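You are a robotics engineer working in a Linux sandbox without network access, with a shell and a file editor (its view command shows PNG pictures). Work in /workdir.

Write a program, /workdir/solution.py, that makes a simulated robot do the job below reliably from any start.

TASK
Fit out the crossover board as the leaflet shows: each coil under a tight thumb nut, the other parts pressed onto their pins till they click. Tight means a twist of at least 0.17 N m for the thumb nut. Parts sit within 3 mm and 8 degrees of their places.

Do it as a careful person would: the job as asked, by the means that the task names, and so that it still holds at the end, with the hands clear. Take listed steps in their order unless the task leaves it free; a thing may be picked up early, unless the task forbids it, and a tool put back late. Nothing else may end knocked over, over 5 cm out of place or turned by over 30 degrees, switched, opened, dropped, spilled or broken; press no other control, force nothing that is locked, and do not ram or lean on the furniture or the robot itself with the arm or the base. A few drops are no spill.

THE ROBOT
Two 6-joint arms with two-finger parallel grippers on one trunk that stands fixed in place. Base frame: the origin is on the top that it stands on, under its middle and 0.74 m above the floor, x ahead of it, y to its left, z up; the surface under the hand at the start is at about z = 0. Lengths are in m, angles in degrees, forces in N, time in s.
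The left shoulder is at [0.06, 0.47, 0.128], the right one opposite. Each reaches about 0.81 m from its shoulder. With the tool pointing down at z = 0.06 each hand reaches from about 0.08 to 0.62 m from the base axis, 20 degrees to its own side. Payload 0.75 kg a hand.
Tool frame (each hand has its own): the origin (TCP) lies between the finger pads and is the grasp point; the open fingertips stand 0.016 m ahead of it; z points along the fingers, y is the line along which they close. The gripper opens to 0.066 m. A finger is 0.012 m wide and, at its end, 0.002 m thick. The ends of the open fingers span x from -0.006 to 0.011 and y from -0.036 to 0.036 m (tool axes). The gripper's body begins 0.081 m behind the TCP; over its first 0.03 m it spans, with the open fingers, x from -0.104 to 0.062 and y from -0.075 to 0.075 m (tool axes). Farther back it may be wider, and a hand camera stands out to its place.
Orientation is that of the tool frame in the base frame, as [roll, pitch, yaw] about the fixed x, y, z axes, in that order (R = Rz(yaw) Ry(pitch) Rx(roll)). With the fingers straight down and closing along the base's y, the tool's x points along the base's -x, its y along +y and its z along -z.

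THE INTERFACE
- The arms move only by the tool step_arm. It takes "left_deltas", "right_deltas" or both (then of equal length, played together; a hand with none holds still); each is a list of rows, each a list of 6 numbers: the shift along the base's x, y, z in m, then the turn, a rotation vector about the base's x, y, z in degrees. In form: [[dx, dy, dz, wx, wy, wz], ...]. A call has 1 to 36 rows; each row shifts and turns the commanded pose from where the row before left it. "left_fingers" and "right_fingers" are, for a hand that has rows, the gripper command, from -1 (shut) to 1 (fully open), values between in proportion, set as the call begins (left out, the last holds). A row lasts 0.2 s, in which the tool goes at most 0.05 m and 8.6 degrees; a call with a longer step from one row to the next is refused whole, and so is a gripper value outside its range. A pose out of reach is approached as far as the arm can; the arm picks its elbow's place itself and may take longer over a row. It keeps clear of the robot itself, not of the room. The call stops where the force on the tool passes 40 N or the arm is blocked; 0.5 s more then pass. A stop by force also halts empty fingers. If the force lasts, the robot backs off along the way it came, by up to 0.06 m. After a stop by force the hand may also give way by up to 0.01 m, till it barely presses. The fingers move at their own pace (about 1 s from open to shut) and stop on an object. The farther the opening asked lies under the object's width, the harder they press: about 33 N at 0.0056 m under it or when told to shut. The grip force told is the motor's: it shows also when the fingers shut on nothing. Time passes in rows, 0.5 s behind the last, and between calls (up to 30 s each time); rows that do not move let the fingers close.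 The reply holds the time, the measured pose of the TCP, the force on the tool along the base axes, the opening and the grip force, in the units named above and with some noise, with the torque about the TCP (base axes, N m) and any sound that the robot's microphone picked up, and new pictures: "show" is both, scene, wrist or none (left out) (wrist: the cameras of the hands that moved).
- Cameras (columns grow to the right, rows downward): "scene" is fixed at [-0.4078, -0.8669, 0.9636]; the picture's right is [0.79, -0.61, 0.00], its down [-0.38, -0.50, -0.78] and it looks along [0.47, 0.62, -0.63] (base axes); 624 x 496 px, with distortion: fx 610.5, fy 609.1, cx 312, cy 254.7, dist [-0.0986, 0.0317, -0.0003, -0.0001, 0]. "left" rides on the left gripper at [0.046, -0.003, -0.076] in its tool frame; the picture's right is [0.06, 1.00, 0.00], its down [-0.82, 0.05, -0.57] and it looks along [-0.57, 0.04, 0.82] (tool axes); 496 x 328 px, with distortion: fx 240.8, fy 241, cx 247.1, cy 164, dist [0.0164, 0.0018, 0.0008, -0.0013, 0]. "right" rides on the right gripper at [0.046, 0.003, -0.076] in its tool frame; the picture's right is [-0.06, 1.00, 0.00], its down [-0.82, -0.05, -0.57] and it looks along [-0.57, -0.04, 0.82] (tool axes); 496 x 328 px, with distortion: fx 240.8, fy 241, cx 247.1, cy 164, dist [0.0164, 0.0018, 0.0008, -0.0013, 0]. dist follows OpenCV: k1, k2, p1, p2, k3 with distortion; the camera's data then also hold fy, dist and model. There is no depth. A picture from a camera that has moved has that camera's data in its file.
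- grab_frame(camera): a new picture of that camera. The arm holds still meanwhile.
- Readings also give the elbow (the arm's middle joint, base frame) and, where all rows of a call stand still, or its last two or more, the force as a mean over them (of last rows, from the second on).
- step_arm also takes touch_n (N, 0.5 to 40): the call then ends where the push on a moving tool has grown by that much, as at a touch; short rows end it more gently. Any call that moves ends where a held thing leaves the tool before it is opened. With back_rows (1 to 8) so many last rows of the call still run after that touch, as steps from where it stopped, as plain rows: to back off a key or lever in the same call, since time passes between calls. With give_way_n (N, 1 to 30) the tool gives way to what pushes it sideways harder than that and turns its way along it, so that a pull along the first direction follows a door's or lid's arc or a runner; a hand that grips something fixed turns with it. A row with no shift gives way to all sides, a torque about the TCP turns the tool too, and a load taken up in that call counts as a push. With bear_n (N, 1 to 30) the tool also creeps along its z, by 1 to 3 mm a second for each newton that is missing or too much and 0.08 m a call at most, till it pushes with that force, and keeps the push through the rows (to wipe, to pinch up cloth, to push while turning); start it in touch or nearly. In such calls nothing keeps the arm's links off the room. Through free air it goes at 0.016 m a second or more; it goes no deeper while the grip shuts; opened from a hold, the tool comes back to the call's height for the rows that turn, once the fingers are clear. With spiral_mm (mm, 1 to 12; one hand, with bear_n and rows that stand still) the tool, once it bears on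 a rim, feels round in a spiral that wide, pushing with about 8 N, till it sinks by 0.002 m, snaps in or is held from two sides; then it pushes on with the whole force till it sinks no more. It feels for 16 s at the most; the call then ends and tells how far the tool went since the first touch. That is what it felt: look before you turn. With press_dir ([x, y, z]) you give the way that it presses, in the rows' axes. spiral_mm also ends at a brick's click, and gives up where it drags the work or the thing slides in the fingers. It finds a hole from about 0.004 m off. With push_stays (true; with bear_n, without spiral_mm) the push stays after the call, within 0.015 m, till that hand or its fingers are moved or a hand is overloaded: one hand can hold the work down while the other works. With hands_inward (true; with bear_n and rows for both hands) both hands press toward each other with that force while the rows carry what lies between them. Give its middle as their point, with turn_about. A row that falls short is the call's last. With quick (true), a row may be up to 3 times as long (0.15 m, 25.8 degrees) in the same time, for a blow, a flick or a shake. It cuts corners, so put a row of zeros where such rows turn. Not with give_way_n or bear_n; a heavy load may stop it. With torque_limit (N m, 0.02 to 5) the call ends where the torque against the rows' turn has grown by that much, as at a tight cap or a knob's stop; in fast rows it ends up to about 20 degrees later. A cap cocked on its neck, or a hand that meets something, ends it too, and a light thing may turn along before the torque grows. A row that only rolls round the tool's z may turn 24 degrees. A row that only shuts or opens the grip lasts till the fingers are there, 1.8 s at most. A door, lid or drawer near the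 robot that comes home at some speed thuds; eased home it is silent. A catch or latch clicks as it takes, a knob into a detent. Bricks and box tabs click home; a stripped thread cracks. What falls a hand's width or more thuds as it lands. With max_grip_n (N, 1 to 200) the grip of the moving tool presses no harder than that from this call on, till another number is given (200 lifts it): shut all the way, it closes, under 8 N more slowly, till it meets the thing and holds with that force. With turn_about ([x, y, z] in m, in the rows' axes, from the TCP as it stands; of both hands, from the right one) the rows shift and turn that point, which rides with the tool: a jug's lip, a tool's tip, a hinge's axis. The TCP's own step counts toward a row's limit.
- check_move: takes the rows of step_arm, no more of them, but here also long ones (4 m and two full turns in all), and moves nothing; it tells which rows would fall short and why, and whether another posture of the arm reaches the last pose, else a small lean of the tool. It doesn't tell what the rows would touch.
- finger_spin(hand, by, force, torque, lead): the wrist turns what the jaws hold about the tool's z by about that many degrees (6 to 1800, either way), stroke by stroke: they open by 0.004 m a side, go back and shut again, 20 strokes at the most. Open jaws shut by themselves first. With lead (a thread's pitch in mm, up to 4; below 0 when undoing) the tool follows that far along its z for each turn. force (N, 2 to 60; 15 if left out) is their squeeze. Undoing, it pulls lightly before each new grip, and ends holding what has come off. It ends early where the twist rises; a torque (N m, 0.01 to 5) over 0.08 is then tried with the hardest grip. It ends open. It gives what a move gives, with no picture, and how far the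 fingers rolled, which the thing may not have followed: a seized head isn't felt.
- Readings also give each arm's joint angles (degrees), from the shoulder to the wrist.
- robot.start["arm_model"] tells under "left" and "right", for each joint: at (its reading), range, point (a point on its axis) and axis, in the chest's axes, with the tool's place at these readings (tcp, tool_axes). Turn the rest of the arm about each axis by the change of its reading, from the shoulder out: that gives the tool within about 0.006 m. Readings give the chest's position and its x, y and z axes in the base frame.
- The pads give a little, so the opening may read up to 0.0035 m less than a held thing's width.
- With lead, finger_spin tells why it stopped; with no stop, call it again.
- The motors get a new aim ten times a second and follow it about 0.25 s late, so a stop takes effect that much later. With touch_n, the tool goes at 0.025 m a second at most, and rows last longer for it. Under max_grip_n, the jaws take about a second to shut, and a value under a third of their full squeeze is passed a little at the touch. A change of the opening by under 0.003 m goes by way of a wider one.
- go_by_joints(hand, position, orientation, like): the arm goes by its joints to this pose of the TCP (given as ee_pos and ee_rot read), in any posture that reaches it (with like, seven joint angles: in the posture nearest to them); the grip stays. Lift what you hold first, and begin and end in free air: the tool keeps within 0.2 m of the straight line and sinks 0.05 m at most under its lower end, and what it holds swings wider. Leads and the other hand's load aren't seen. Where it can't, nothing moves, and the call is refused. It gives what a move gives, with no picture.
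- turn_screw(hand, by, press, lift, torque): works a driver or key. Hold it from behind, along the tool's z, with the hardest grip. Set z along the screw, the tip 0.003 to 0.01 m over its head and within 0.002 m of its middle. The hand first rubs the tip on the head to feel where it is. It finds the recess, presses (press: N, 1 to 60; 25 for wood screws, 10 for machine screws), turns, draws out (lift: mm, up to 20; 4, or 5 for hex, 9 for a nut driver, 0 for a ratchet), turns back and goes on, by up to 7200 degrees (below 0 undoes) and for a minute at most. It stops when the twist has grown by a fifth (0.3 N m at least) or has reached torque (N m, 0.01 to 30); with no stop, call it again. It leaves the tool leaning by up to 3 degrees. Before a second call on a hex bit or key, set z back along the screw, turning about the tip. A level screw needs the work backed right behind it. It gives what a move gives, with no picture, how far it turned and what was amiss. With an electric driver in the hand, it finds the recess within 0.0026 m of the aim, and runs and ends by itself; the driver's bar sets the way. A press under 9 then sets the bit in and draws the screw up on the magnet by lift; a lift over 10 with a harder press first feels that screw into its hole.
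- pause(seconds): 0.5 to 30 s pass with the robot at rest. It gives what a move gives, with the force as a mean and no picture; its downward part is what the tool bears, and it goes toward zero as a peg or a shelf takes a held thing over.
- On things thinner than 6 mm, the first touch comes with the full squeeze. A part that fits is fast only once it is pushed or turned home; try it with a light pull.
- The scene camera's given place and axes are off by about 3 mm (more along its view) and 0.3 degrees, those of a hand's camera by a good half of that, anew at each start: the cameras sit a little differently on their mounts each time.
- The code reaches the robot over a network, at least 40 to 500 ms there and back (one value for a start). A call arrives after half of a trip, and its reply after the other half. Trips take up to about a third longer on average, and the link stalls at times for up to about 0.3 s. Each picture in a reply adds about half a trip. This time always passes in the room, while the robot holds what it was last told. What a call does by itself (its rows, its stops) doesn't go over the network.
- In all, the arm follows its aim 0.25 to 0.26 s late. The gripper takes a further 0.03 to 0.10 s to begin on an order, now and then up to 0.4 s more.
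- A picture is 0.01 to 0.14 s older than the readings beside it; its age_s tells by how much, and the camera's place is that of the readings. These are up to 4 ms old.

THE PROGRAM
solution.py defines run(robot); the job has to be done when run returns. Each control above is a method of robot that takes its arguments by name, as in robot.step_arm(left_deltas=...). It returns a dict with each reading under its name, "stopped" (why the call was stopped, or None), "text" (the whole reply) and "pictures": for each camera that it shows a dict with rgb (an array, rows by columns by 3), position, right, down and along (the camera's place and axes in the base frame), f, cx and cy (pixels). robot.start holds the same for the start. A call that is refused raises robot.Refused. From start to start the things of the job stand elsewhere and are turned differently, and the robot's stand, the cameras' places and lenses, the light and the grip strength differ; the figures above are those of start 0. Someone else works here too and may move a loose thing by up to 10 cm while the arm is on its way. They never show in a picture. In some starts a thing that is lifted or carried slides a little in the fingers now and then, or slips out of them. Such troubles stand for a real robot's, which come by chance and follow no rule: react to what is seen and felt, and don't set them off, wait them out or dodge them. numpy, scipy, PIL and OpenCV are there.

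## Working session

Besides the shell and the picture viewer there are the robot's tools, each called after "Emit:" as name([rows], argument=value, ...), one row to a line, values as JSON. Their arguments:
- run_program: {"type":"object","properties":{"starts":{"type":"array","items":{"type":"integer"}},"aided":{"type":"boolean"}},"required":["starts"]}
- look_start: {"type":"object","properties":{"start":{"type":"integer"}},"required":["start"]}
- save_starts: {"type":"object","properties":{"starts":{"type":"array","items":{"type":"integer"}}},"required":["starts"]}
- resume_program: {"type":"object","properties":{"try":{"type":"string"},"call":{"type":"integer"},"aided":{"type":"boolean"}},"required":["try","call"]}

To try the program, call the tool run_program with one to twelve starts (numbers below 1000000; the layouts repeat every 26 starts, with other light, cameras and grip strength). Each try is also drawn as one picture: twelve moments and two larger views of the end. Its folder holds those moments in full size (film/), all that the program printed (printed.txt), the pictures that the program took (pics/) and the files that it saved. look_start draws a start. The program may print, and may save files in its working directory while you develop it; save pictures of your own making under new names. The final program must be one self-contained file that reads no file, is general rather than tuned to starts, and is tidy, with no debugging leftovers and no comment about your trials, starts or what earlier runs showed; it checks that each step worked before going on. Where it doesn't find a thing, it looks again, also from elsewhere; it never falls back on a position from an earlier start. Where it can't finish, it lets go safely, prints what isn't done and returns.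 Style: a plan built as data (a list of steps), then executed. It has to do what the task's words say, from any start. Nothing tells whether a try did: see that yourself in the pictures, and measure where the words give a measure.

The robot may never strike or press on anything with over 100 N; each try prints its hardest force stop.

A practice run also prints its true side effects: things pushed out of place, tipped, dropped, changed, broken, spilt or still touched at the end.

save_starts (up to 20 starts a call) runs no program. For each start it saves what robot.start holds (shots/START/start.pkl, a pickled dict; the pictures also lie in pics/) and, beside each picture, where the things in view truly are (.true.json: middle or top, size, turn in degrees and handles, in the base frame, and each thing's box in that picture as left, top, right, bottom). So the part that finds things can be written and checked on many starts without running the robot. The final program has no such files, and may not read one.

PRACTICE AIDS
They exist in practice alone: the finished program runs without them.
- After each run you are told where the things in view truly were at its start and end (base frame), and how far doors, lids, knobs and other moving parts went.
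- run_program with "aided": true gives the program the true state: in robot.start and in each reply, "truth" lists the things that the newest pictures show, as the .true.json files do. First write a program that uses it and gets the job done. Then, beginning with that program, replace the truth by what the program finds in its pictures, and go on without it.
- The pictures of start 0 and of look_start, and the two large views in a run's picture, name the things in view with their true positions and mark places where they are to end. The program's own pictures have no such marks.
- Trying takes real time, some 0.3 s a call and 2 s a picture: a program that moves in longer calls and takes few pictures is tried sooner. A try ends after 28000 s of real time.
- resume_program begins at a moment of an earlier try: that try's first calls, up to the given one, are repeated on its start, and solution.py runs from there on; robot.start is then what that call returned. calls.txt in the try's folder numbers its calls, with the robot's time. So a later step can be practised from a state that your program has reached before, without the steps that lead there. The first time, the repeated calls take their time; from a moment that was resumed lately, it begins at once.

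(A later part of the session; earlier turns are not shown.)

```bash
cd /workdir && wc -l src/*.py dev/*.py && cat dev/build.sh && cat src/a_base.py src/c_arm.py
```

```text
   219 src/a_base.py
   101 src/b_board.py
   210 src/c_arm.py
   127 src/d_shape.py
   137 src/e_find.py
    99 src/f_bench.py
   110 src/g_plan.py
   352 src/h_job.py
    58 dev/board0.py
    28 dev/cover.py
    44 dev/data.py
    35 dev/errfit.py
    31 dev/fing.py
    54 dev/fing2.py
    20 dev/geo.py
    15 dev/ik.py
    12 dev/kin.py
    37 dev/lay.py
    11 dev/mont.py
    20 dev/plot.py
    19 dev/recal.py
    25 dev/t_board.py
    17 dev/t_cal.py
    40 dev/t_cal2.py
    28 dev/t_dims.py
    37 dev/t_find.py
    32 dev/t_fit.py
    19 dev/t_fric.py
    21 dev/t_fric2.py
    16 dev/t_hand.py
    18 dev/t_joint.py
    31 dev/t_plan.py
    90 dev/trace.py
    16 dev/x1.py
    25 dev/x2.py
    26 dev/x3.py
    36 dev/x4.py
    12 dev/x5.py
    50 dev/x_common.py
    29 dev/xlib.py
  2307 total
#!/bin/bash
# build.sh final | dev [extra.py]
cd /workdir
if [ "$1" = final ]; then cat src/[a-z]_*.py > solution.py; else
 (cat src/[a-z]_*.py; echo; [ -n "$2" ] && cat $2; echo "_QUIET={'travel','go','look_from','grasps','cost','goals','in_hand','roll','feel_in','loose_part','identify','ways','route','room_along'}"; cat dev/trace.py) > solution.py; fi
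python3 -m py_compile solution.py && wc -l solution.py
"""Fits out the crossover board: coils, thumb nuts, then the plug-in parts, in the leaflet's order.

Each arm first calibrates itself on the board's white print. Parts are found by fitting their
shapes to the edges in the hand cameras' pictures, on the table and again in the hand, and are
seated by feel. Poses are 4 x 4 matrices in the base frame, lengths are in m and angles in radians.
"""
from copy import copy
from dataclasses import dataclass
from functools import cache, cached_property
from itertools import islice, product

import cv2
import numpy as np
from scipy.optimize import least_squares
from scipy.spatial.transform import Rotation

MM = 0.001
DEG = np.pi / 180
UP = np.array([0.0, 0.0, 1.0])
inv = np.linalg.inv
norm = np.linalg.norm


# ---------------------------------------------------------------- geometry

def pose(position=(0, 0, 0), turn=(0, 0, 0)):
    """The pose with this position and rotation vector."""
    matrix = np.eye(4)
    matrix[:3, :3] = cv2.Rodrigues(np.asarray(turn, float))[0]
    matrix[:3, 3] = position
    return matrix


def standing(x, y, z, yaw):
    return pose((x, y, z), (0, 0, yaw))


def moved(frame, shift=(0, 0, 0), turn=(0, 0, 0)):
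    """The frame shifted, and turned about its own origin, in the outer axes."""
    result = pose(turn=turn) @ frame
    result[:3, 3] = frame[:3, 3] + shift
    return result


def raised(frame, height):
    return moved(frame, height * UP)


def difference(goal, frame):
    """The shift and the turn that take the frame to the goal, as six numbers."""
    turn = Rotation.from_matrix(goal[:3, :3] @ frame[:3, :3].T).as_rotvec()
    return np.r_[goal[:3, 3] - frame[:3, 3], turn]


def transform(frame, points):
    return np.asarray(points) @ frame[:3, :3].T + frame[:3, 3]


def yaw_of(frame):
    return np.arctan2(frame[1, 0], frame[0, 0])


def wrapped(angle, period=2 * np.pi):
    return (angle + period / 2) % period - period / 2


def unit(vectors):
    return vectors / np.maximum(norm(vectors, axis=-1, keepdims=True), 1e-12)


def pointing_down(position, heading, lean=0.0):
    """A tool pose with the fingers down and the camera looking toward the heading.

    A positive lean swings the fingertips toward the heading.
    """
    return pose(position, (0, 0, heading)) @ pose(turn=(0, np.pi - lean, 0))


def heading_of(tool):
    return np.arctan2(-tool[0, 1], tool[1, 1])


def fit_pose(residuals, start, spread, scale, rounds=3):
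    """Robust Gauss-Newton on a small parameter vector whose prior is zero, with this spread.

    Returns the parameters and their covariance.
    """
    values = np.array(start, float)
    for _ in range(rounds):
        errors = residuals(values)
        slopes = np.stack([(residuals(values + step) - errors) / 1e-5 for step in np.eye(len(values)) * 1e-5], 1)
        weights = 1 / (1 + (errors / scale) ** 2)
        information = slopes.T @ (slopes * weights[:, None]) + np.diag(1 / spread ** 2)
        values -= np.linalg.solve(information, slopes.T @ (weights * errors) + values / spread ** 2)
    return values, inv(information)


# ---------------------------------------------------------------- pictures

# One finger in the tool frame (mm), its y counted from the pad: three straight edges, and two
# convex pieces that cover its outline.
FINGER_EDGES = np.array([[(8.78, 0.29, 17.88), (15.84, 18.84, -20.0)],
                         [(8.78, 0.29, 17.88), (-0.98, -0.18, 16.65)],
                         [(-0.98, -0.18, 16.65), (-17.99, 4.57, -30.0)]]) * MM
FINGER_PIECES = [np.array(piece) * MM for piece in (
    [(8.8, 0.3, 17.9), (-1, -0.2, 16.6), (-33, 8.6, -71), (21.2, 33, -49), (21, 3.8, -39), (-20, 30, -71)],
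    [(28.3, 3.5, -46), (28.3, 24, -45.5), (27, 34, -50), (-33, 8.6, -71), (-30, 45, -71), (28, 45, -71),
     (21, 4, -60)])]


def on_finger(points, side, opening):
    return (points + (0, opening / 2, 0)) * (1, side, 1)


class View:
    """A picture with its lens and the best known pose of its camera."""

    def __init__(self, picture):
        self.rgb = np.asarray(picture["rgb"], np.float32)
        self.smooth = cv2.GaussianBlur(self.rgb, (0, 0), 0.7)
        self.lens = np.array([[picture["f"], 0, picture["cx"]], [0, picture["fy"], picture["cy"]], [0, 0, 1.0]])
        self.distortion = np.array(picture["dist"], float)
        axes = np.array([picture["right"], picture["down"], picture["along"]]).T
        self.told = pose(picture["position"], Rotation.from_matrix(axes).as_rotvec())
        self.camera = self.told
        self.free = np.ones(self.rgb.shape[:2], np.uint8)
        self.tool = None
        self.opening = None

    @cached_property
    def slopes(self):
        """The slopes of the three colours' logarithms to the right, then downward."""
        logarithm = np.log(self.smooth + 25)
        slopes = [cv2.Sobel(logarithm, cv2.CV_32F, *order, scale=1 / 8) for order in ((1, 0), (0, 1))]
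        return np.concatenate(slopes, 2) * self.free[..., None]

    @cached_property
    def tints(self):
        """Each pixel's redness, blueness and brightness against the table's, as logarithms."""
        red, green, blue = np.moveaxis(np.log(self.smooth + 10), 2, 0)
        tints = np.dstack([red - green, blue - green, (red + green + blue) / 3])
        table = tints[(self.free > 0) & (blue > np.maximum(red + 0.03, green)) & (green > 4.2)]
        return tints - (np.median(table, 0) if len(table) > 500 else np.float32((-0.15, 0.12, 4.9)))

    def project(self, points, camera=None):
        """Pixels of the points; those outside the lens's field land far outside the picture."""
        camera = self.camera if camera is None else camera
        local = (np.asarray(points) - camera[:3, 3]) @ camera[:3, :3]
        depth = np.maximum(local[..., 2], 1e-3)
        x, y = local[..., 0] / depth, local[..., 1] / depth
        k1, k2, p1, p2, k3 = self.distortion
        r = np.minimum(x * x + y * y, 2.0)
        gain = 1 + r * (k1 + r * (k2 + r * k3))
        u = x * gain + 2 * p1 * np.clip(x * y, -1, 1) + p2 * (r + 2 * np.minimum(x * x, 2))
        v = y * gain + 2 * p2 * np.clip(x * y, -1, 1) + p1 * (r + 2 * np.minimum(y * y, 2))
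        return np.stack([u, v], -1) * self.lens.diagonal()[:2] + self.lens[:2, 2]

    def on_plane(self, pixels, height):
        """Where the rays through these pixels meet the level plane at this height."""
        flat = cv2.undistortPoints(np.reshape(pixels, (-1, 1, 2)).astype(float), self.lens, self.distortion)[:, 0]
        rays = np.c_[flat, np.ones(len(flat))] @ self.camera[:3, :3].T
        return self.camera[:3, 3] + rays * ((height - self.camera[2, 3]) / np.minimum(rays[:, 2:], -1e-3))

    def sample(self, image, pixels):
        """The image's values at the pixels, zero outside it."""
        flat = np.clip(np.reshape(pixels, (-1, 2)), -9, 9999).astype(np.float32)
        padded = np.zeros((-(-max(len(flat), 1) // 512) * 512, 2), np.float32)
        padded[:len(flat)] = flat
        values = cv2.remap(image, padded.reshape(-1, 512, 2), None, cv2.INTER_LINEAR)
        return values.reshape(len(padded), -1)[:len(flat)].reshape(np.shape(pixels)[:-1] + image.shape[2:])

    def sees(self, pixels):
        return self.sample(self.free, pixels) > 0

    def normals(self, points, tangents, camera=None):
        """Pixels of points on an edge, and the edge's unit normals in the picture."""
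        pixels = self.project(points, camera)
        along = unit(self.project(points + 1e-4 * tangents, camera) - pixels)
        return pixels, np.stack([along[..., 1], -along[..., 0]], -1)

    def mask_fingers(self, mount):
        self.free[:] = 1
        for side, piece in product((-1, 1), FINGER_PIECES):
            pixels = self.project(on_finger(piece, side, self.opening), mount)
            cv2.fillConvexPoly(self.free, cv2.convexHull(np.round(pixels).astype(np.int32)), 0)
        self.free = cv2.erode(self.free, np.ones((7, 7), np.uint8), borderValue=0)


def peaks(strength, offsets):
    """For each row of strengths: the offset of its highest peak, the peak's index, and whether it is one."""
    rows = np.arange(len(strength))
    best = np.clip(strength.argmax(1), 1, len(offsets) - 2)
    before, at, after = strength[rows, best - 1], strength[rows, best], strength[rows, best + 1]
    fraction = 0.5 * (before - after) / np.minimum(before - 2 * at + after, -1e-6)
    return offsets[best] + np.clip(fraction, -1, 1) * (offsets[1] - offsets[0]), best, (at >= before) & (at >= after)


def find_mount(views, told_mount):
    """The camera's true pose on the gripper, from the open fingers' edges in several pictures."""
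    view = views[0]
    grey = np.mean([v.smooth.mean(2) for v in views], 0).astype(np.float32)
    points, tangents = [], []
    for side, ((start, end), count, low, high, outward) in product((-1, 1), zip(
            FINGER_EDGES, (14, 5, 16), (0.08, 0.25, 0.08), (0.7, 0.75, 0.9), (1, -1, -1))):
        points.append(on_finger(start + np.linspace(low, high, count)[:, None] * (end - start), side, view.opening))
        tangents.append(np.tile(unit(end - start) * (1, side, 1) * outward * side, (count, 1)))
    points, tangents = np.vstack(points), np.vstack(tangents)
    change = np.zeros(6)
    for reach in (22, 14, 8, 4, 2):
        pixels, normals = view.normals(points, tangents, moved(told_mount, change[:3], change[3:]))
        offsets = np.arange(-reach, reach + 0.1, 0.25)
        line = pixels[:, None] + offsets[:, None] * normals[:, None]
        outside, inside = (view.sample(grey, line + d * normals[:, None]) for d in (0.75, -0.75))
        offset, _, good = peaks((outside - inside) * (inside > 0), offsets)
        found = pixels + offset[:, None] * normals
        change, _ = fit_pose(
            lambda c: ((view.project(points, moved(told_mount, c[:3], c[3:])) - found) * normals).sum(1)[good],
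            change, np.array([5 * MM] * 3 + [0.3 * DEG] * 3), reach / 5)
    return moved(told_mount, change[:3], change[3:])


# ---------------------------------------------------------------- the arms

FULL_OPENING = 0.066
STILL = [0.0] * 6
TOOL_AXES = np.array([[0, 0, 1, 0], [0, 1, 0, 0], [-1, 0, 0, 0], [0, 0, 0, 1.0]])


class Setback(Exception):
    """Something went otherwise than planned; the step can be tried again."""


class Arm:
    """One arm: its kinematics, the errors of its readings, and its motions between true poses.

    Its angles are the waist's azimuth, the dips of the upper arm and of the forearm against it,
    and the wrist's roll, pitch and roll.
    """

    def __init__(self, robot, side):
        self.robot, self.side, self.reply = robot, side, robot.start
        model = robot.start["arm_model"][side]
        points = np.array(model["point"])
        self.shoulder = points[1] + robot.start["chest position"]
        self.upper, self.fore = norm(points[3] - points[1]), norm(points[5] - points[3])
        self.hand = norm(model["tcp"] - points[5])
        self.ranges = np.array(model["range"])[[0, 1, 3, 4, 5, 6]] * DEG
        self.zeros = np.array([0, *(np.array(model["at"])[[1, 3]] * DEG - self.angles(self.reading())[1:3]), 0, 0, 0])
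        self.offsets = np.zeros(6)
        self.told_mount = self.mount = inv(self.reading()) @ View(robot.start["pictures"][side]).told
        self.aim = self.reading()
        self.load = None
        self.held = None

    # Kinematics.

    def forward(self, angles):
        frame = pose(self.shoulder, (0, 0, angles[0])) @ pose(turn=(0, angles[1], 0))
        frame = frame @ pose((self.upper, 0, 0), (0, angles[2], 0)) @ pose((self.fore, 0, 0), (angles[3], 0, 0))
        return frame @ pose(turn=(0, angles[4], 0)) @ pose((self.hand, 0, 0), (angles[5], 0, 0)) @ TOOL_AXES

    def wrist(self, tool):
        return tool[:3, 3] - self.hand * tool[:3, 2] - self.shoulder

    def angles(self, tool):
        x, y, z = self.wrist(tool)
        span = min(norm((x, y, z)), self.upper + self.fore - 1e-6)
        bend = np.arccos((span ** 2 - self.upper ** 2 - self.fore ** 2) / (2 * self.upper * self.fore))
        dip = -np.arctan2(z, np.hypot(x, y)) - np.arcsin(self.fore * np.sin(bend) / span)
        azimuth = np.arctan2(y, x)
        rest = (pose(turn=(0, 0, azimuth)) @ pose(turn=(0, dip + bend, 0))).T @ tool @ TOOL_AXES.T
        return np.array([azimuth, dip, bend, np.arctan2(rest[1, 0], -rest[2, 0]),
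                         np.arccos(np.clip(rest[0, 0], -1, 1)), np.arctan2(rest[0, 1], rest[0, 2])])

    def slack(self, tool):
        """How far the pose is within reach, in m; a degree to a joint's end counts as a mm."""
        angles = self.angles(tool) - self.offsets + self.zeros
        joints = min((angles - self.ranges[:, 0]).min(), (self.ranges[:, 1] - angles).min()) / DEG - 3
        return min(joints * MM, self.upper + self.fore - 3 * MM - norm(self.wrist(tool)))

    def within_reach(self, tool):
        """The pose, drawn toward the shoulder as far as needed."""
        wrist = self.wrist(tool)
        radius = np.sqrt((self.upper + self.fore - 0.012) ** 2 - wrist[2] ** 2)
        return moved(tool, -max(0, norm(wrist[:2]) - radius) * unit(wrist * (1, 1, 0)))

    def between(self, start, end):
        """Poses on the straight line from one pose to another, with the wrist's joints turning evenly."""
        first, last = self.angles(start), self.angles(end)
        count = int(max(norm(end[:3, 3] - start[:3, 3]) / 0.038, abs(last - first).max() / (7 * DEG))) + 1
        path = []
        for share in np.arange(1, count + 1) / count:
            tool = self.forward(first + share * (last - first))
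            tool[:3, 3] = start[:3, 3] + share * (end[:3, 3] - start[:3, 3])
            path.append(self.within_reach(tool))
        return path

    def reading(self):
        turn = Rotation.from_euler("xyz", self.reply[self.side + "_ee_rot"], degrees=True).as_rotvec()
        return pose(self.reply[self.side + "_ee_pos"], turn)

    def corrected(self, reading):
        return self.forward(self.angles(reading) + self.offsets)

    def tool(self):
        """The tool's true pose."""
        return self.corrected(self.reading())

    def opening(self):
        return self.reply[self.side + "_grip_width"]

    # Friction: a joint stands still till its aim leads it by the half width of a band.

    def band(self, angles):
        """The middle and the half width of each joint's band; both grow with the arm's leverage."""
        reach = self.upper * np.cos(angles[1]) + self.fore * np.cos(angles[1] + angles[2])
        return (np.array([0, 0.22 - 2.72 * reach, -0.5, 0, 0.1, 0]) * DEG,
                np.array([0.15, 1.7 * reach - 0.03, 0.39, 0.14, 0.13, 0.12]) * DEG)

    def rows_through(self, path, pace):
        """Rows through true poses. Each joint is led by its band as it moves, and not at all in the end."""
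        tools = [self.tool()]
        for tool in path:
            change = difference(tool, tools[-1])
            count = int(max(norm(change[:3]) / pace, norm(change[3:]) / (7 * DEG))) + 1
            tools += [moved(tools[-1], *np.split(change * k / count, 2)) for k in range(1, count + 1)]
        angles = np.unwrap([self.angles(tool) for tool in tools], axis=0) - self.offsets
        last, goals = angles[0], [*angles[1:-1], *(angles[-1] - np.outer((0.4, 0.1, 0, 0), angles[-1] - angles[-2]))]
        lead, aims = np.zeros(6), [self.aim]
        for goal in goals:
            moves = abs(goal - last) > 0.06 * DEG
            lead, last = np.where(moves, np.sign(goal - last), lead), np.where(moves, goal, last)
            middle, half = self.band(goal)
            aims.append(self.forward(goal + middle + lead * half))
        aims.append(self.forward(goal + middle))
        rows = []
        for change in map(difference, aims[1:], aims):
            count = int(max(norm(change[:3]) / 0.049, norm(change[3:]) / (8.5 * DEG))) + 1
            rows += [change / count] * count
        return rows

    # Calls.

    def deltas(self, rows):
        return {self.side + "_deltas": [[*map(float, row[:3]), *map(float, np.degrees(row[3:]))] for row in rows]}

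    def step(self, rows, opening=None, **options):
        """Plays rows of shifts and turns; with an opening, the fingers go there."""
        if opening is not None:
            options[self.side + "_fingers"] = float(np.clip(2 * opening / FULL_OPENING - 1, -1, 1))
        self.reply = self.robot.step_arm(**self.deltas(rows), **options)
        for row in rows:
            self.aim = moved(self.aim, row[:3], row[3:])
        if self.reply["stopped"] or "bear_n" in options:
            self.aim = self.reading()
        return self.reply

    def push(self, path, pace, **options):
        """Moves through true poses, though something may hold the tool back."""
        rows = self.rows_through(path, pace)
        for first in range(0, len(rows), 36):
            if self.step(rows[first:first + 36], **options)["stopped"]:
                raise Setback(self.reply["stopped"])

    def follow(self, path, pace=0.04, **options):
        """Moves through true poses in free air, where the joints show how the aim really lies."""
        self.push(path, pace, **options)
        angles = self.angles(self.reading())
        centred = self.forward(angles + self.band(angles)[0])
        self.aim = moved(self.aim, *np.split(difference(centred, self.aim) / 2, 2))

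    def settle(self, goal, within=1.0 * MM, tries=4):
        """Works off what is left between the tool and a goal close by."""
        for _ in range(tries):
            error = difference(goal, self.tool())
            if norm(error[:2]) < within and abs(error[2]) < 2 * within and norm(error[3:]) < 1 * DEG:
                return
            self.follow([goal], pace=0.01)

    def lower(self, tool, beyond=0.0):
        """Goes down to a pose, or a little beyond. Returns how far above the pose the tool has stayed."""
        self.push([raised(tool, -beyond)], 0.005)
        return self.tool()[2, 3] - tool[2, 3]

    def bear(self, force, **options):
        """Presses downward with the force. Tells whether something clicked."""
        return "snap" in self.step([STILL] * 4, bear_n=force, press_dir=[0, 0, -1], **options)["text"]

    def roll(self, angle, pace, **options):
        """Turns the last joint alone to the angle."""
        turn = angle - self.angles(self.aim)[5]
        count = int(abs(turn) / pace) + 1
        return self.step([np.r_[0, 0, 0, self.aim[:3, 2] * turn / count]] * count, **options)

    def can_follow(self, path):
        """Asks the robot whether the arm keeps clear of its own body on the path."""
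        aims = [self.aim] + [self.forward(self.angles(tool) - self.offsets) for tool in path[::-4][::-1]]
        return "fall short" not in self.robot.check_move(**self.deltas(map(difference, aims[1:], aims)))["text"]

    def look(self):
        """A picture from the hand, with the camera's pose as well as it is known."""
        view = View(self.robot.grab_frame(camera=self.side)["pictures"][self.side])
        view.opening = self.opening()
        self.place_view(view)
        return view

    def place_view(self, view):
        view.tool = self.corrected(view.told @ inv(self.told_mount))
        view.camera = view.tool @ self.mount
        view.mask_fingers(self.mount)


def calibrate(arms, sightings, board):
    """Fits the arms' joint offsets and the board's pose to the cameras' poses as seen from the board."""
    spread = np.array([0.7, 0.7, 0.7, 3, 2, 5] * len(arms)) * DEG
    read = [arm.angles(view.told @ inv(arm.told_mount)) for arm, view, _ in sightings]

    def errors(values):
        frame = standing(*values[:2], BOARD_TOP, values[2])
        offsets = dict(zip(arms, values[3:].reshape(-1, 6)))
        misses = [difference(frame @ seen, arm.forward(angles + offsets[arm]) @ arm.mount)
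                  for (arm, _, seen), angles in zip(sightings, read)]
        return np.r_[np.ravel(np.array(misses) / ([0.6 * MM] * 3 + [0.15 * DEG] * 3)), values[3:] / spread]

    start = np.r_[board[:2, 3], yaw_of(board), np.ravel([arm.offsets for arm in arms])]
    fit = least_squares(errors, start, loss="soft_l1", f_scale=2.0, x_scale=0.01)
    for arm, offsets in zip(arms, fit.x[3:].reshape(-1, 6)):
        arm.offsets = offsets
    return standing(*fit.x[:2], BOARD_TOP, fit.x[2]), np.median(abs(fit.fun))
```

```bash
cd /workdir && cat src/g_plan.py src/f_bench.py
```

```text
# ---------------------------------------------------------------- choosing grasps

BARE_SPOT = pose((0, -62 * MM, 0))      # on the board, where both hands reach
RELAY = 9                               # the cost of putting a part down on its way


@dataclass(eq=False)
class Grasp:
    arm: Arm
    held: np.ndarray    # the part's pose in the tool's frame
    width: float
    cost: float

    @property
    def opening(self):
        return min(self.width + 11 * MM, FULL_OPENING)

    def tool(self, frame):
        return frame @ inv(self.held)


@dataclass
class Move:
    """A part taken with a grasp to a goal: its place, or a spot from which it gets there more easily."""
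    cost: float
    part: Part
    grasp: Grasp
    goal: np.ndarray
    is_last: bool


class Planner:
    def __init__(self, arms, bench):
        self.arms, self.bench = arms, bench

    def cost(self, grasp, part, frame):
        """How awkward the grasp is with the part at this pose; infinite if it can't be done."""
        tool = grasp.tool(frame)
        slack = min(grasp.arm.slack(tool), grasp.arm.slack(raised(tool, 0.04)))
        if slack < 8 * MM:
            return np.inf
        room = self.bench.clearance(tool, grasp.opening, part)
        if room < 1 * MM:
            return np.inf
        return (max(0, 12 - room / MM) ** 2 / 8 + max(0, 25 - slack / MM) / 3
                + abs(grasp.arm.angles(tool)[5]) / np.pi)

    def grasps(self, part, frame, leans):
        """The ways to grip the part where it stands, the best first."""
        kind, grasps = part.kind, []
        step = 90 if kind.period else 20
        for arm, turn, lean, (rank, grip) in product(self.arms, range(0, 360, step), leans, enumerate(kind.grips)):
            tips = pointing_down(grip * UP, turn * DEG, lean * DEG)
            lengthwise = kind.is_box and turn % 180 != 0
            grasp = Grasp(arm, inv(tips @ pose((-PAD * bool(kind.period), 0, -TIP))), kind.size[int(not lengthwise)],
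                          rank + 3 * lengthwise + abs(lean) / 5)
            grasp.cost += self.cost(grasp, part, frame)
            if np.isfinite(grasp.cost):
                grasps.append(grasp)
        return sorted(grasps, key=lambda grasp: grasp.cost)

    @staticmethod
    def turned(frame, step):
        """The frame turned about the vertical by each multiple of the step."""
        return [moved(frame, turn=yaw * UP) for yaw in np.arange(0, 6.2, step)]

    def direct(self, part, frame, place):
        """The moves that take the part from this pose straight to its place, the best first."""
        moves = [Move(grasp.cost + self.cost(grasp, part, goal), part, grasp, goal, True)
                 for grasp in self.grasps(part, frame, (0,)) for goal in self.turned(place, part.kind.period or 60 * DEG)]
        return sorted((move for move in moves if np.isfinite(move.cost)), key=lambda move: move.cost)

    def free_spots(self, part):
        """Some places with room to put the part down, the nearest to the board first."""
        points = self.bench.grid(self.bench.board[:3, 3], (0.24, 0.33), 0.02)[0].reshape(-1, 3)
        points = points[(points[:, 2] == 0) & (self.bench.room(points + 5 * MM * UP, part) > 0.045)]
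        spots = [(self.bench.board @ BARE_SPOT)[:3, 3]]
        for point in sorted(points, key=lambda point: norm(point - spots[0])):
            if len(spots) < 7 and min(norm(point - spot) for spot in spots) > 0.07:
                spots.append(point)
        others = [other for other in self.bench.parts if other is not part]
        return [spot for spot in spots if all(
            norm((spot - other.middle)[:2]) > (other.kind.size[1] + part.kind.size[0]) / 2 + 0.012 for other in others)]

    def relays(self, part, place, grasps):
        """The moves to free spots from which the part goes straight to its place, the best first."""
        moves = []
        for spot in self.free_spots(part):
            for goal in self.turned(pose(spot) @ standing(0, 0, 0, yaw_of(place)), part.kind.period / 2 or 2 * np.pi):
                ways = [(grasp.cost + self.cost(grasp, part, turned), grasp, turned) for grasp in grasps[:12]
                        for turned in self.turned(goal, 2 * np.pi if part.kind.period else 60 * DEG)]
                ways = [way for way in ways if np.isfinite(way[0])]
                for onward in self.direct(part, goal, place)[:1] if ways else ():
                    extra = RELAY + onward.cost + 10 * norm(spot - place[:3, 3])
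                    moves += [Move(cost + extra, part, grasp, turned, False) for cost, grasp, turned in ways]
            if len(moves) > 30:
                break
        return sorted(moves, key=lambda move: move.cost)

    def moves(self, parts, place):
        """The next moves that bring one of the parts toward the place, the best first."""
        moves = [move for part in parts for move in self.direct(part, part.frame, place)]
        moves.sort(key=lambda move: move.cost)
        yield from (move for move in moves if move.cost < RELAY)
        moves = [move for move in moves if move.cost >= RELAY]
        for part in parts:
            moves += self.relays(part, place, self.grasps(part, part.frame, (0, 15, -15, 30, -30)))
        yield from sorted(moves, key=lambda move: move.cost)


# ---------------------------------------------------------------- the bench

TIP = 17 * MM           # from the TCP to the fingertips
PAD = 2 * MM            # the middle of the pads along the tool's x
CRUISE = 0.117          # the TCP's height on its way
STUDS = {"L1": 42, "L2": 36, "L3": 30}
TABLE_MIDDLE, TABLE_REACH = np.array([0.335, 0, 0]), np.array([0.385, 0.58])
FINGER_HULL = np.array([(x, y, 17 - up) for up in range(0, 67, 6)
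                        for x in (-1.5 - 0.37 * up, 4, 9 + 0.19 * up) for y in (0, 2 + 0.49 * up)]) * MM
BODY_HULL = np.array([(x, side * y, z) for z in (-75, -110, -150) for side in (-1, 1) for x, y in (
    (-106, 0), (-106, 20), (-80, 40), (-55, 60), (-30, 78), (0, 78), (30, 78), (58, 54), (85, 30), (85, 0))]) * MM


@dataclass(eq=False)
class Part:
    name: str
    frame: np.ndarray
    place: str = None       # where it has been fitted

    @property
    def kind(self):
        return KINDS[self.name]

    @property
    def middle(self):
        return transform(self.frame, self.kind.size[2] / 2 * UP)


def solid(size, low, high):
    return Shape(Prism(size, low, high), step=1.0)


class Bench:
    """Where everything is, as far as it has been seen."""

    def __init__(self, arms):
        self.board = self.leaflet = None
        self.parts = []
        self.fixtures = [(solid((104,), 0, 55), pose()), (solid((80,), 0, 100), pose()),
                         (solid((50,), 0, 600), pose((0, 0, 0.09), (0, -18 * DEG, 0)))]
        for arm in arms:
            foot = pose(arm.shoulder * (1, 1, 0))
            self.fixtures += [(solid((215,), 0, 25), foot), (solid((140,), 0, 80), foot), (solid((120,), 0, 160), foot)]

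    def set_board(self, board):
        self.board = board
        self.fixtures += [(solid((310, 180), -22, 0), board), (solid((356, 26), -22, -15), board)]
        self.fixtures += [(solid((6,), 0, height), self.place(name)) for name, height in STUDS.items()]

    def set_leaflet(self, leaflet):
        self.leaflet = leaflet
        self.fixtures.append((solid((330, 430), -200, 0), leaflet @ pose(turn=(0, -60 * DEG, 0)) @ pose((0.16, 0, 0))))

    def place(self, name):
        return self.board @ pose(np.array([*PRINT[name][:2], 0]) * MM)

    def level(self, points):
        """The height of the board or the table under the points."""
        return BOARD_TOP * (abs(transform(inv(self.board), points)[..., :2]) < BOARD_SIZE / 2).all(-1)

    def grid(self, middle, reach, cell):
        """Points on the table and the board, and at which of them a part's middle could be."""
        grid = level_grid(middle * (1, 1, 0), reach, cell)
        grid[..., 2] = self.level(grid)
        room = np.min([shape.distance(transform(inv(frame), grid + 5 * MM * UP)) for shape, frame in self.fixtures], 0)
        return grid, (room > 3 * MM) & (abs(grid - TABLE_MIDDLE)[..., :2] < TABLE_REACH).all(-1)

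    def room(self, points, but=None):
        """How far the points are from everything but the table and one part."""
        low, high = points.min(0) - 0.06, points.max(0) + 0.06
        near = [(part.kind.shape, part.frame) for part in self.parts
                if part is not but and (low < part.middle).all() and (part.middle < high).all()]
        return np.min([shape.distance(transform(inv(frame), points)) for shape, frame in self.fixtures + near], 0)

    def clearance(self, tool, opening, but=None):
        """The least distance of the gripper from everything but the table and one part."""
        hull = np.vstack([BODY_HULL] + [on_finger(FINGER_HULL, side, opening) for side in (-1, 1)])
        return self.room(transform(tool, hull), but).min()

    def hides(self, points, eye):
        """Which of the points are behind a part."""
        return np.any([part.kind.shape.hides(transform(inv(part.frame), points), transform(inv(part.frame), eye))
                       for part in self.parts], 0)

    def identify(self, views, spots, wanted):
        """Adds the parts that stand at the spots, at most as many of each name as are wanted."""
        finds = []
        for spot, name in product(spots, set(wanted)):
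            period = KINDS[name].period
            turns = [standing(0, 0, 0, yaw) for yaw in np.arange(0, period or 0.1, 15 * DEG)]
            finds.append((*find_at(KINDS[name].shape, views, spot, turns), name))
        wanted = list(wanted)
        for score, frame, name in sorted(finds, key=lambda find: -find[0]):
            part = Part(name, frame)
            if score > 0.5 and name in wanted and all(norm((part.middle - p.middle)[:2]) > 0.018 for p in self.parts):
                self.parts.append(part)
                wanted.remove(name)
```

```bash
cd /workdir && cat src/h_job.py
```

```text
# ---------------------------------------------------------------- the job

@dataclass
class Step:
    action: str
    name: str
    place: str


PLAN = [Step("slide_on", "large coil", "L1"),
        Step("slide_on", "medium coil", "L2"),
        Step("slide_on", "small coil", "L3"),
        Step("slide_on", "thumb nut", "L1"), Step("tighten", "thumb nut", "L1"),
        Step("slide_on", "thumb nut", "L2"), Step("tighten", "thumb nut", "L2"),
        Step("slide_on", "thumb nut", "L3"), Step("tighten", "thumb nut", "L3"),
        Step("press_on", "cement resistor", "R1"),
        Step("press_on", "cement resistor", "R2"),
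        Step("press_on", "black capacitor", "C2"),
        Step("press_on", "blue capacitor", "C1"),
        Step("press_on", "red capacitor", "C4"),
        Step("press_on", "yellow capacitor", "C3"),
        Step("press_on", "tweeter fuse", "F1"),
        Step("press_on", "terminal strip", "IN"),
        Step("press_on", "terminal strip", "OUT")]

# The left hand's views, mirrored for the right: of the board (x and y from its middle, z, heading,
# lean), and of the table (distance from the shoulder, azimuth, lean).
BOARD_VIEWS = [(0.0, 0.06, 0.14, 0, -10), (-0.02, 0.12, 0.13, -70, 0), (0.01, 0.0, 0.11, -90, 0), (-0.03, 0.05, 0.11, 50, 0)]
TABLE_VIEWS = ([(0.42, azimuth, -12) for azimuth in (-70, -50, -30, -10, 8)]
               + [(0.22, azimuth, -18) for azimuth in (5, -18, -40, -62, -84, -105)])
FREE_STUD = 14 * MM     # what a coil leaves of its stud
THREAD = 6 * MM         # how far above the coil a nut meets the thread
STROKE = 155 * DEG      # the last joint's swing to either side
TIGHT = 0.28            # N m as read, with the wrist's friction


class Job:
    def __init__(self, robot):
        self.robot = robot
        self.arms = [Arm(robot, side) for side in ("left", "right")]
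        self.bench = Bench(self.arms)
        self.planner = Planner(self.arms, self.bench)
        self.surveys = 0

    # Getting about.

    @staticmethod
    def home(arm):
        return pointing_down((0.28, 0.85 * arm.shoulder[1], 0.16), 0)

    def make_way(self, arm):
        for other in self.arms:
            if other is not arm and norm((other.tool() - self.home(other))[:3, 3]) > 0.04:
                other.follow(self.route(other, self.home(other)))

    def route(self, arm, goal):
        """A path to the goal over everything, with a bend if something tall is in between."""
        height = CRUISE if arm.load is None else max(CRUISE, CRUISE - 0.028 + arm.held[2, 3])
        start, end = (arm.within_reach(raised(tool, max(0, height - tool[2, 3]))) for tool in (arm.tool(), goal))
        hub = np.array([0.27, 0.4 * arm.shoulder[1], max(start[2, 3], end[2, 3])])
        stops = [moved(tool, hub - tool[:3, 3], (0, 0, arm.angles(pointing_down(hub, 0))[0] - arm.angles(tool)[0]))
                 for tool in (start, end)]
        paths = [[tool for a, b in zip(way, way[1:]) for tool in arm.between(a, b)]
                 for way in ([start, end], [start, stops[0], end], [start, stops[1], end], [start, *stops, end])]
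        path = max(paths, key=lambda tools: min(
            [0.03] + [self.bench.clearance(tool, arm.opening(), arm.load) for tool in tools[:-1]]))
        return [start, *path, goal]

    def travel(self, arm, goal, **options):
        self.make_way(arm)
        arm.follow(self.route(arm, goal), **options)

    def can_reach(self, arm, goal):
        """Whether the arm gets to the goal, with a margin toward its own shoulder."""
        self.make_way(arm)
        return arm.can_follow(self.route(arm, moved(goal, -4 * MM * unit(arm.wrist(goal) * (1, 1, 0)))))

    def look_from(self, arm, tool):
        self.travel(arm, arm.within_reach(tool), opening=FULL_OPENING)
        return arm.look()

    # Finding things.

    def find_board(self):
        """Finds the board and calibrates both arms on its print."""
        for arm in self.arms:
            arm.follow(self.route(arm, self.home(arm)))
        scene = View(self.robot.grab_frame(camera="scene")["pictures"]["scene"])
        board = search_board(scene, standing(0.3, 0, BOARD_TOP, -90 * DEG), 0.2, np.arange(-30, 31, 3) * DEG, 3 * MM)
        sightings = []
        for arm in self.arms:
            side = np.sign(arm.shoulder[1])
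            views = [self.look_from(arm, pointing_down((board[0, 3] + x, board[1, 3] + side * y, z),
                                                       side * heading * DEG, lean * DEG))
                     for x, y, z, heading, lean in BOARD_VIEWS]
            arm.mount = find_mount(views, arm.told_mount)
            for view in views:
                arm.place_view(view)
            seen = [(arm, view, sight_board(view, board)) for view in views]
            seen = [sighting for sighting in seen if sighting[2] is not None]
            if len(seen) < 2:
                raise Setback("the board's print was not found")
            sightings += seen
        self.bench.set_board(calibrate(self.arms, sightings, board)[0])

    def survey(self):
        """Looks over the whole table, each time from other places, for the leaflet and the missing parts."""
        views, offset = [], (0, -9, 7)[self.surveys % 3]
        self.surveys += 1
        for arm, (radius, azimuth, lean) in product(self.arms[::-1], TABLE_VIEWS):
            heading = np.sign(arm.shoulder[1]) * (azimuth + offset) * DEG
            position = arm.shoulder * (1, 1, 0) + (radius * np.cos(heading), radius * np.sin(heading), 0.22)
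            views.append(self.look_from(arm, pointing_down(position, heading, lean * DEG)))
        if self.bench.leaflet is None:
            leaflet = find_leaflet(views, level_grid(TABLE_MIDDLE, TABLE_REACH, 4 * MM))
            if leaflet is not None:
                self.bench.set_leaflet(leaflet)
        self.identify(views, TABLE_MIDDLE, TABLE_REACH)

    def search_near(self, point):
        """Looks for missing parts round a point."""
        arm = self.arms[int(point[1] < 0)]
        outward = np.arctan2(*(point - arm.shoulder)[1::-1])
        views = []
        for heading in outward + np.array([-100, -35, 35, 100]) * DEG:
            tool = arm.within_reach(pointing_down((*point[:2], 0.17), heading, -15 * DEG) @ pose((0.07, 0, 0)))
            if self.bench.clearance(tool, FULL_OPENING) > 0.01 and arm.slack(tool) > 0 and self.can_reach(arm, tool):
                views.append(self.look_from(arm, tool))
        if views:
            self.identify(views, point, 0.16)

    def identify(self, views, middle, reach):
        wanted = [step.name for step in PLAN if step.action != "tighten"]
        for part in self.bench.parts:
            wanted.remove(part.name)
        spots = spots_of_things(views, *self.bench.grid(middle, reach, 4 * MM))
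        spots = [spot for spot in spots if all(norm((spot - part.middle)[:2]) > 0.015 for part in self.bench.parts)]
        self.bench.identify(views, spots, wanted)

    def loose_parts(self, name):
        for searches in range(3):
            if searches:
                self.survey()
            loose = [part for part in self.bench.parts if part.name == name and part.place is None]
            if loose:
                return loose
        raise Setback("it was not found")

    def inspect(self, arm, part, tool):
        """Measures the part's pose from above a tool pose. Returns how far it is from where it was thought."""
        view = self.look_from(arm, raised(tool, part.kind.size[2] + 0.035))
        yaws = (0, -12, 12) if part.kind.period else (0,)
        turns = [moved(part.frame, -part.frame[:3, 3], yaw * DEG * UP) for yaw in yaws]
        score, frame = find_at(part.kind.shape, [view], part.frame[:3, 3], turns)
        if score < 0.5:
            self.lose(part)
            raise Setback("it was not where it had been")
        shift, part.frame = norm((frame - part.frame)[:3, 3]), frame
        return shift

    def lose(self, part):
        self.bench.parts.remove(part)
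        self.search_near(part.middle)

    # Handling.

    def fetch(self, name, place):
        """Ends with such a part in a hand that can put it on the place. Returns the arm and the part's goal."""
        for _ in range(6):
            moves = islice(self.planner.moves(self.loose_parts(name), place), 200)
            reaches = cache(lambda grasp, part: self.can_reach(grasp.arm, grasp.tool(part.frame)))
            move = next((move for move in moves if reaches(move.grasp, move.part)), None)
            if move is None:
                raise Setback("there is no room to grip it")
            part, grasp = move.part, move.grasp
            shift = self.inspect(grasp.arm, part, grasp.tool(part.frame))
            if shift > 0.012 or np.isinf(self.planner.cost(grasp, part, part.frame)):
                continue
            self.grip(grasp, part)
            if move.is_last:
                return grasp.arm, move.goal
            self.set_down(grasp.arm, move.goal)
        raise Setback("it could not be brought to its place")

    def grip(self, grasp, part):
        arm, tool = grasp.arm, grasp.tool(part.frame)
        above = raised(tool, part.kind.size[2] + 8 * MM - (tool[2, 3] - TIP - part.frame[2, 3]))
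        arm.follow([above], pace=0.01, opening=grasp.opening)
        arm.settle(above, within=1.5 * MM)
        if arm.lower(tool) > 5 * MM:
            raise Setback("the fingers met something on their way down")
        arm.settle(tool, tries=3)
        arm.step([STILL], opening=0)
        if abs(arm.opening() + 1.2 * MM - grasp.width) > 2.5 * MM:
            arm.step([STILL], opening=grasp.opening)
            raise Setback("the fingers missed it")
        arm.load, arm.held = part, inv(arm.tool()) @ part.frame
        arm.held[1, 3] = 0
        arm.follow([raised(arm.tool(), 0.03)], pace=0.008)

    def hover(self, arm, goal, height):
        """Brings the held part over its goal. Returns the tool's pose that puts it there."""
        self.travel(arm, raised(goal @ inv(arm.held), height + 14 * MM))
        view = arm.look()
        self.in_hand(arm, view)
        arm.load.frame = view.tool @ arm.held
        camera, agreeing, _ = fit_print(view, self.bench.board, np.array([3 * MM] * 3 + [0.6 * DEG] * 3),
                                        lambda points: self.bench.hides(points, view.camera[:3, 3]))
        tool = (view.camera @ inv(camera) if agreeing > 30 else np.eye(4)) @ goal @ inv(arm.held)
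        arm.follow([raised(tool, height)], pace=0.006)
        arm.settle(raised(tool, height))
        return tool

    def in_hand(self, arm, view):
        """The held part's pose in the tool's frame, from the hand's picture."""
        close = copy(view)
        close.camera, close.free = arm.mount, np.ones_like(view.free)
        spread = np.array([3 * MM, 0.4 * MM, 3 * MM, 1 * DEG, 6 * DEG, 2 * DEG])
        return fit_shape(arm.load.kind.shape, arm.held, [close], spread, (10, 7, 5, 3, 2, 1.5))

    def release(self, arm):
        """Opens the fingers a little and takes them straight up."""
        tool, arm.load = arm.tool(), None
        arm.push([tool], 0.005, opening=min(arm.opening() + 11 * MM, FULL_OPENING))
        arm.follow([raised(tool, 0.02), arm.within_reach(raised(tool, max(0.04, CRUISE - tool[2, 3])))], pace=0.015)

    def set_down(self, arm, goal):
        part = arm.load
        arm.lower(self.hover(arm, goal, 8 * MM), 2 * MM)
        part.frame = moved(goal, (arm.tool() @ arm.held - goal)[:3, 3] * (1, 1, 0))
        self.release(arm)

    def leave_on(self, arm, goal, place):
        """Lets go of the part on its place, and sees that it stays there."""
        part, tool = arm.load, goal @ inv(arm.held)
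        part.frame, part.place = goal, place
        self.release(arm)
        self.inspect(arm, part, tool)

    # The three kinds of step.

    def slide_on(self, step):
        top = raised(self.bench.place(step.place), STUDS[step.place] * MM)
        depth = FREE_STUD - THREAD if step.name == "thumb nut" else STUDS[step.place] * MM
        arm, goal = self.fetch(step.name, raised(top, -depth))
        tool = self.hover(arm, goal, depth + 4 * MM)
        if arm.lower(raised(tool, depth - 7 * MM), 1 * MM) > 3.5 * MM:
            arm.bear(7, spiral_mm=4)
        if arm.lower(tool, 2 * MM) > depth / 2:
            raise Setback("it did not go onto its stud")
        self.leave_on(arm, goal, step.place)

    def tighten(self, step):
        nut = next((part for part in self.bench.parts if (part.name, part.place) == (step.name, step.place)), None)
        if nut is None:
            raise Setback("it is not on its stud")
        nut.frame = raised(self.bench.place(step.place), STUDS[step.place] * MM - FREE_STUD)
        centre = nut.frame[:3, 3] + (nut.kind.grips[0] + TIP) * UP
        arm = max(self.arms, key=lambda arm: arm.slack(pointing_down(centre, 0)))
        tool = pointing_down(centre, arm.angles(pointing_down(centre, 0))[0] + STROKE)
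        gap = nut.kind.size[0] + 11 * MM
        self.travel(arm, raised(tool, 0.025), opening=gap)
        arm.settle(raised(tool, 0.025), within=1.5 * MM)
        if arm.lower(tool) > 5 * MM:
            raise Setback("the fingers met something on their way down")
        try:
            for _ in range(12):
                arm.settle(tool, within=1.2 * MM, tries=2)
                arm.step([STILL], opening=0)
                if abs(arm.opening() + 1.2 * MM - nut.kind.size[0]) > 3 * MM:
                    raise Setback("the fingers missed it")
                arm.lower(arm.tool(), 2 * MM)
                if arm.roll(STROKE, 9 * DEG, torque_limit=0.12)["stopped"] and self.pull_tight(arm):
                    return
                arm.push([pointing_down(centre, heading_of(arm.tool()))], 0.005, opening=gap)
                arm.roll(-STROKE, 20 * DEG)
            raise Setback("it did not get tight")
        finally:
            self.release(arm)

    def pull_tight(self, arm):
        """Turns on in small steps. Tells whether the twist got high, or stayed as high as the fingers hold."""
        arm.push([arm.tool()], 0.005)
        twists = [0, 0]
        for angle in np.arange(arm.angles(arm.aim)[5] + 5 * DEG, STROKE + 12 * DEG, 5 * DEG)[:14]:
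            twists.append(arm.roll(angle, 3 * DEG)[arm.side + "_wrist_torque"][2])
            if min(twists[-2:]) > TIGHT - 0.03 and twists[-1] > TIGHT:
                return True
        return len(twists) > 10 and sorted(twists)[-3] > TIGHT - 0.06

    def press_on(self, step):
        arm, goal = self.fetch(step.name, self.bench.place(step.place))
        part, goals = arm.load, [goal, goal]
        if part.kind.period == np.pi / 2:
            grasp = Grasp(arm, arm.held, arm.opening(), 0)
            goals[1] = min((moved(goal, turn=yaw * DEG * UP) for yaw in (-90, 90)),
                           key=lambda frame: self.planner.cost(grasp, part, frame))
        for goal in goals:
            tool = self.hover(arm, goal, 10 * MM)
            clicked = arm.bear(11, spiral_mm=4)
            for force in (15, 19, 23, 27):
                if not clicked and arm.tool()[2, 3] - tool[2, 3] < 4.5 * MM:
                    clicked = arm.bear(force)
            if clicked:
                self.leave_on(arm, goal, step.place)
                return
            arm.follow([raised(arm.tool(), 0.03)], pace=0.008)
        raise Setback("it did not click")

    # Setbacks.

    def recover(self):
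        """Takes the hands up, puts down what they still hold, and looks for what they have lost."""
        for arm in self.arms:
            part, tool = arm.load, arm.tool()
            if part is not None and arm.opening() < 5 * MM:
                arm.load, part.frame = None, tool @ arm.held
            arm.follow([arm.within_reach(raised(tool, max(0.01, CRUISE - tool[2, 3])))], pace=0.01)
            if arm.load is not None:
                grasp = Grasp(arm, arm.held, arm.opening(), 0)
                goals = [goal for spot in self.planner.free_spots(part) for goal in self.planner.turned(pose(spot), 45 * DEG)]
                self.set_down(arm, min(goals, key=lambda goal: self.planner.cost(grasp, part, goal)
                                       + 10 * norm((goal - tool)[:3, 3])))
            elif part is not None:
                self.lose(part)

    def attempt(self, step):
        """Does the step, with new tries after setbacks. Returns what kept it from being done, if anything."""
        trouble = None
        for _ in range(5):
            try:
                if trouble:
                    self.recover()
                getattr(self, step.action)(step)
                return None
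            except Setback as setback:
                trouble = str(setback)
                print(f"{step.name} for {step.place}: {trouble}")
        self.recover()
        return trouble


def run(robot):
    job = Job(robot)
    job.find_board()
    job.survey()
    for step in PLAN:
        job.attempt(step)
    for arm in job.arms:
        job.travel(arm, job.home(arm))
```

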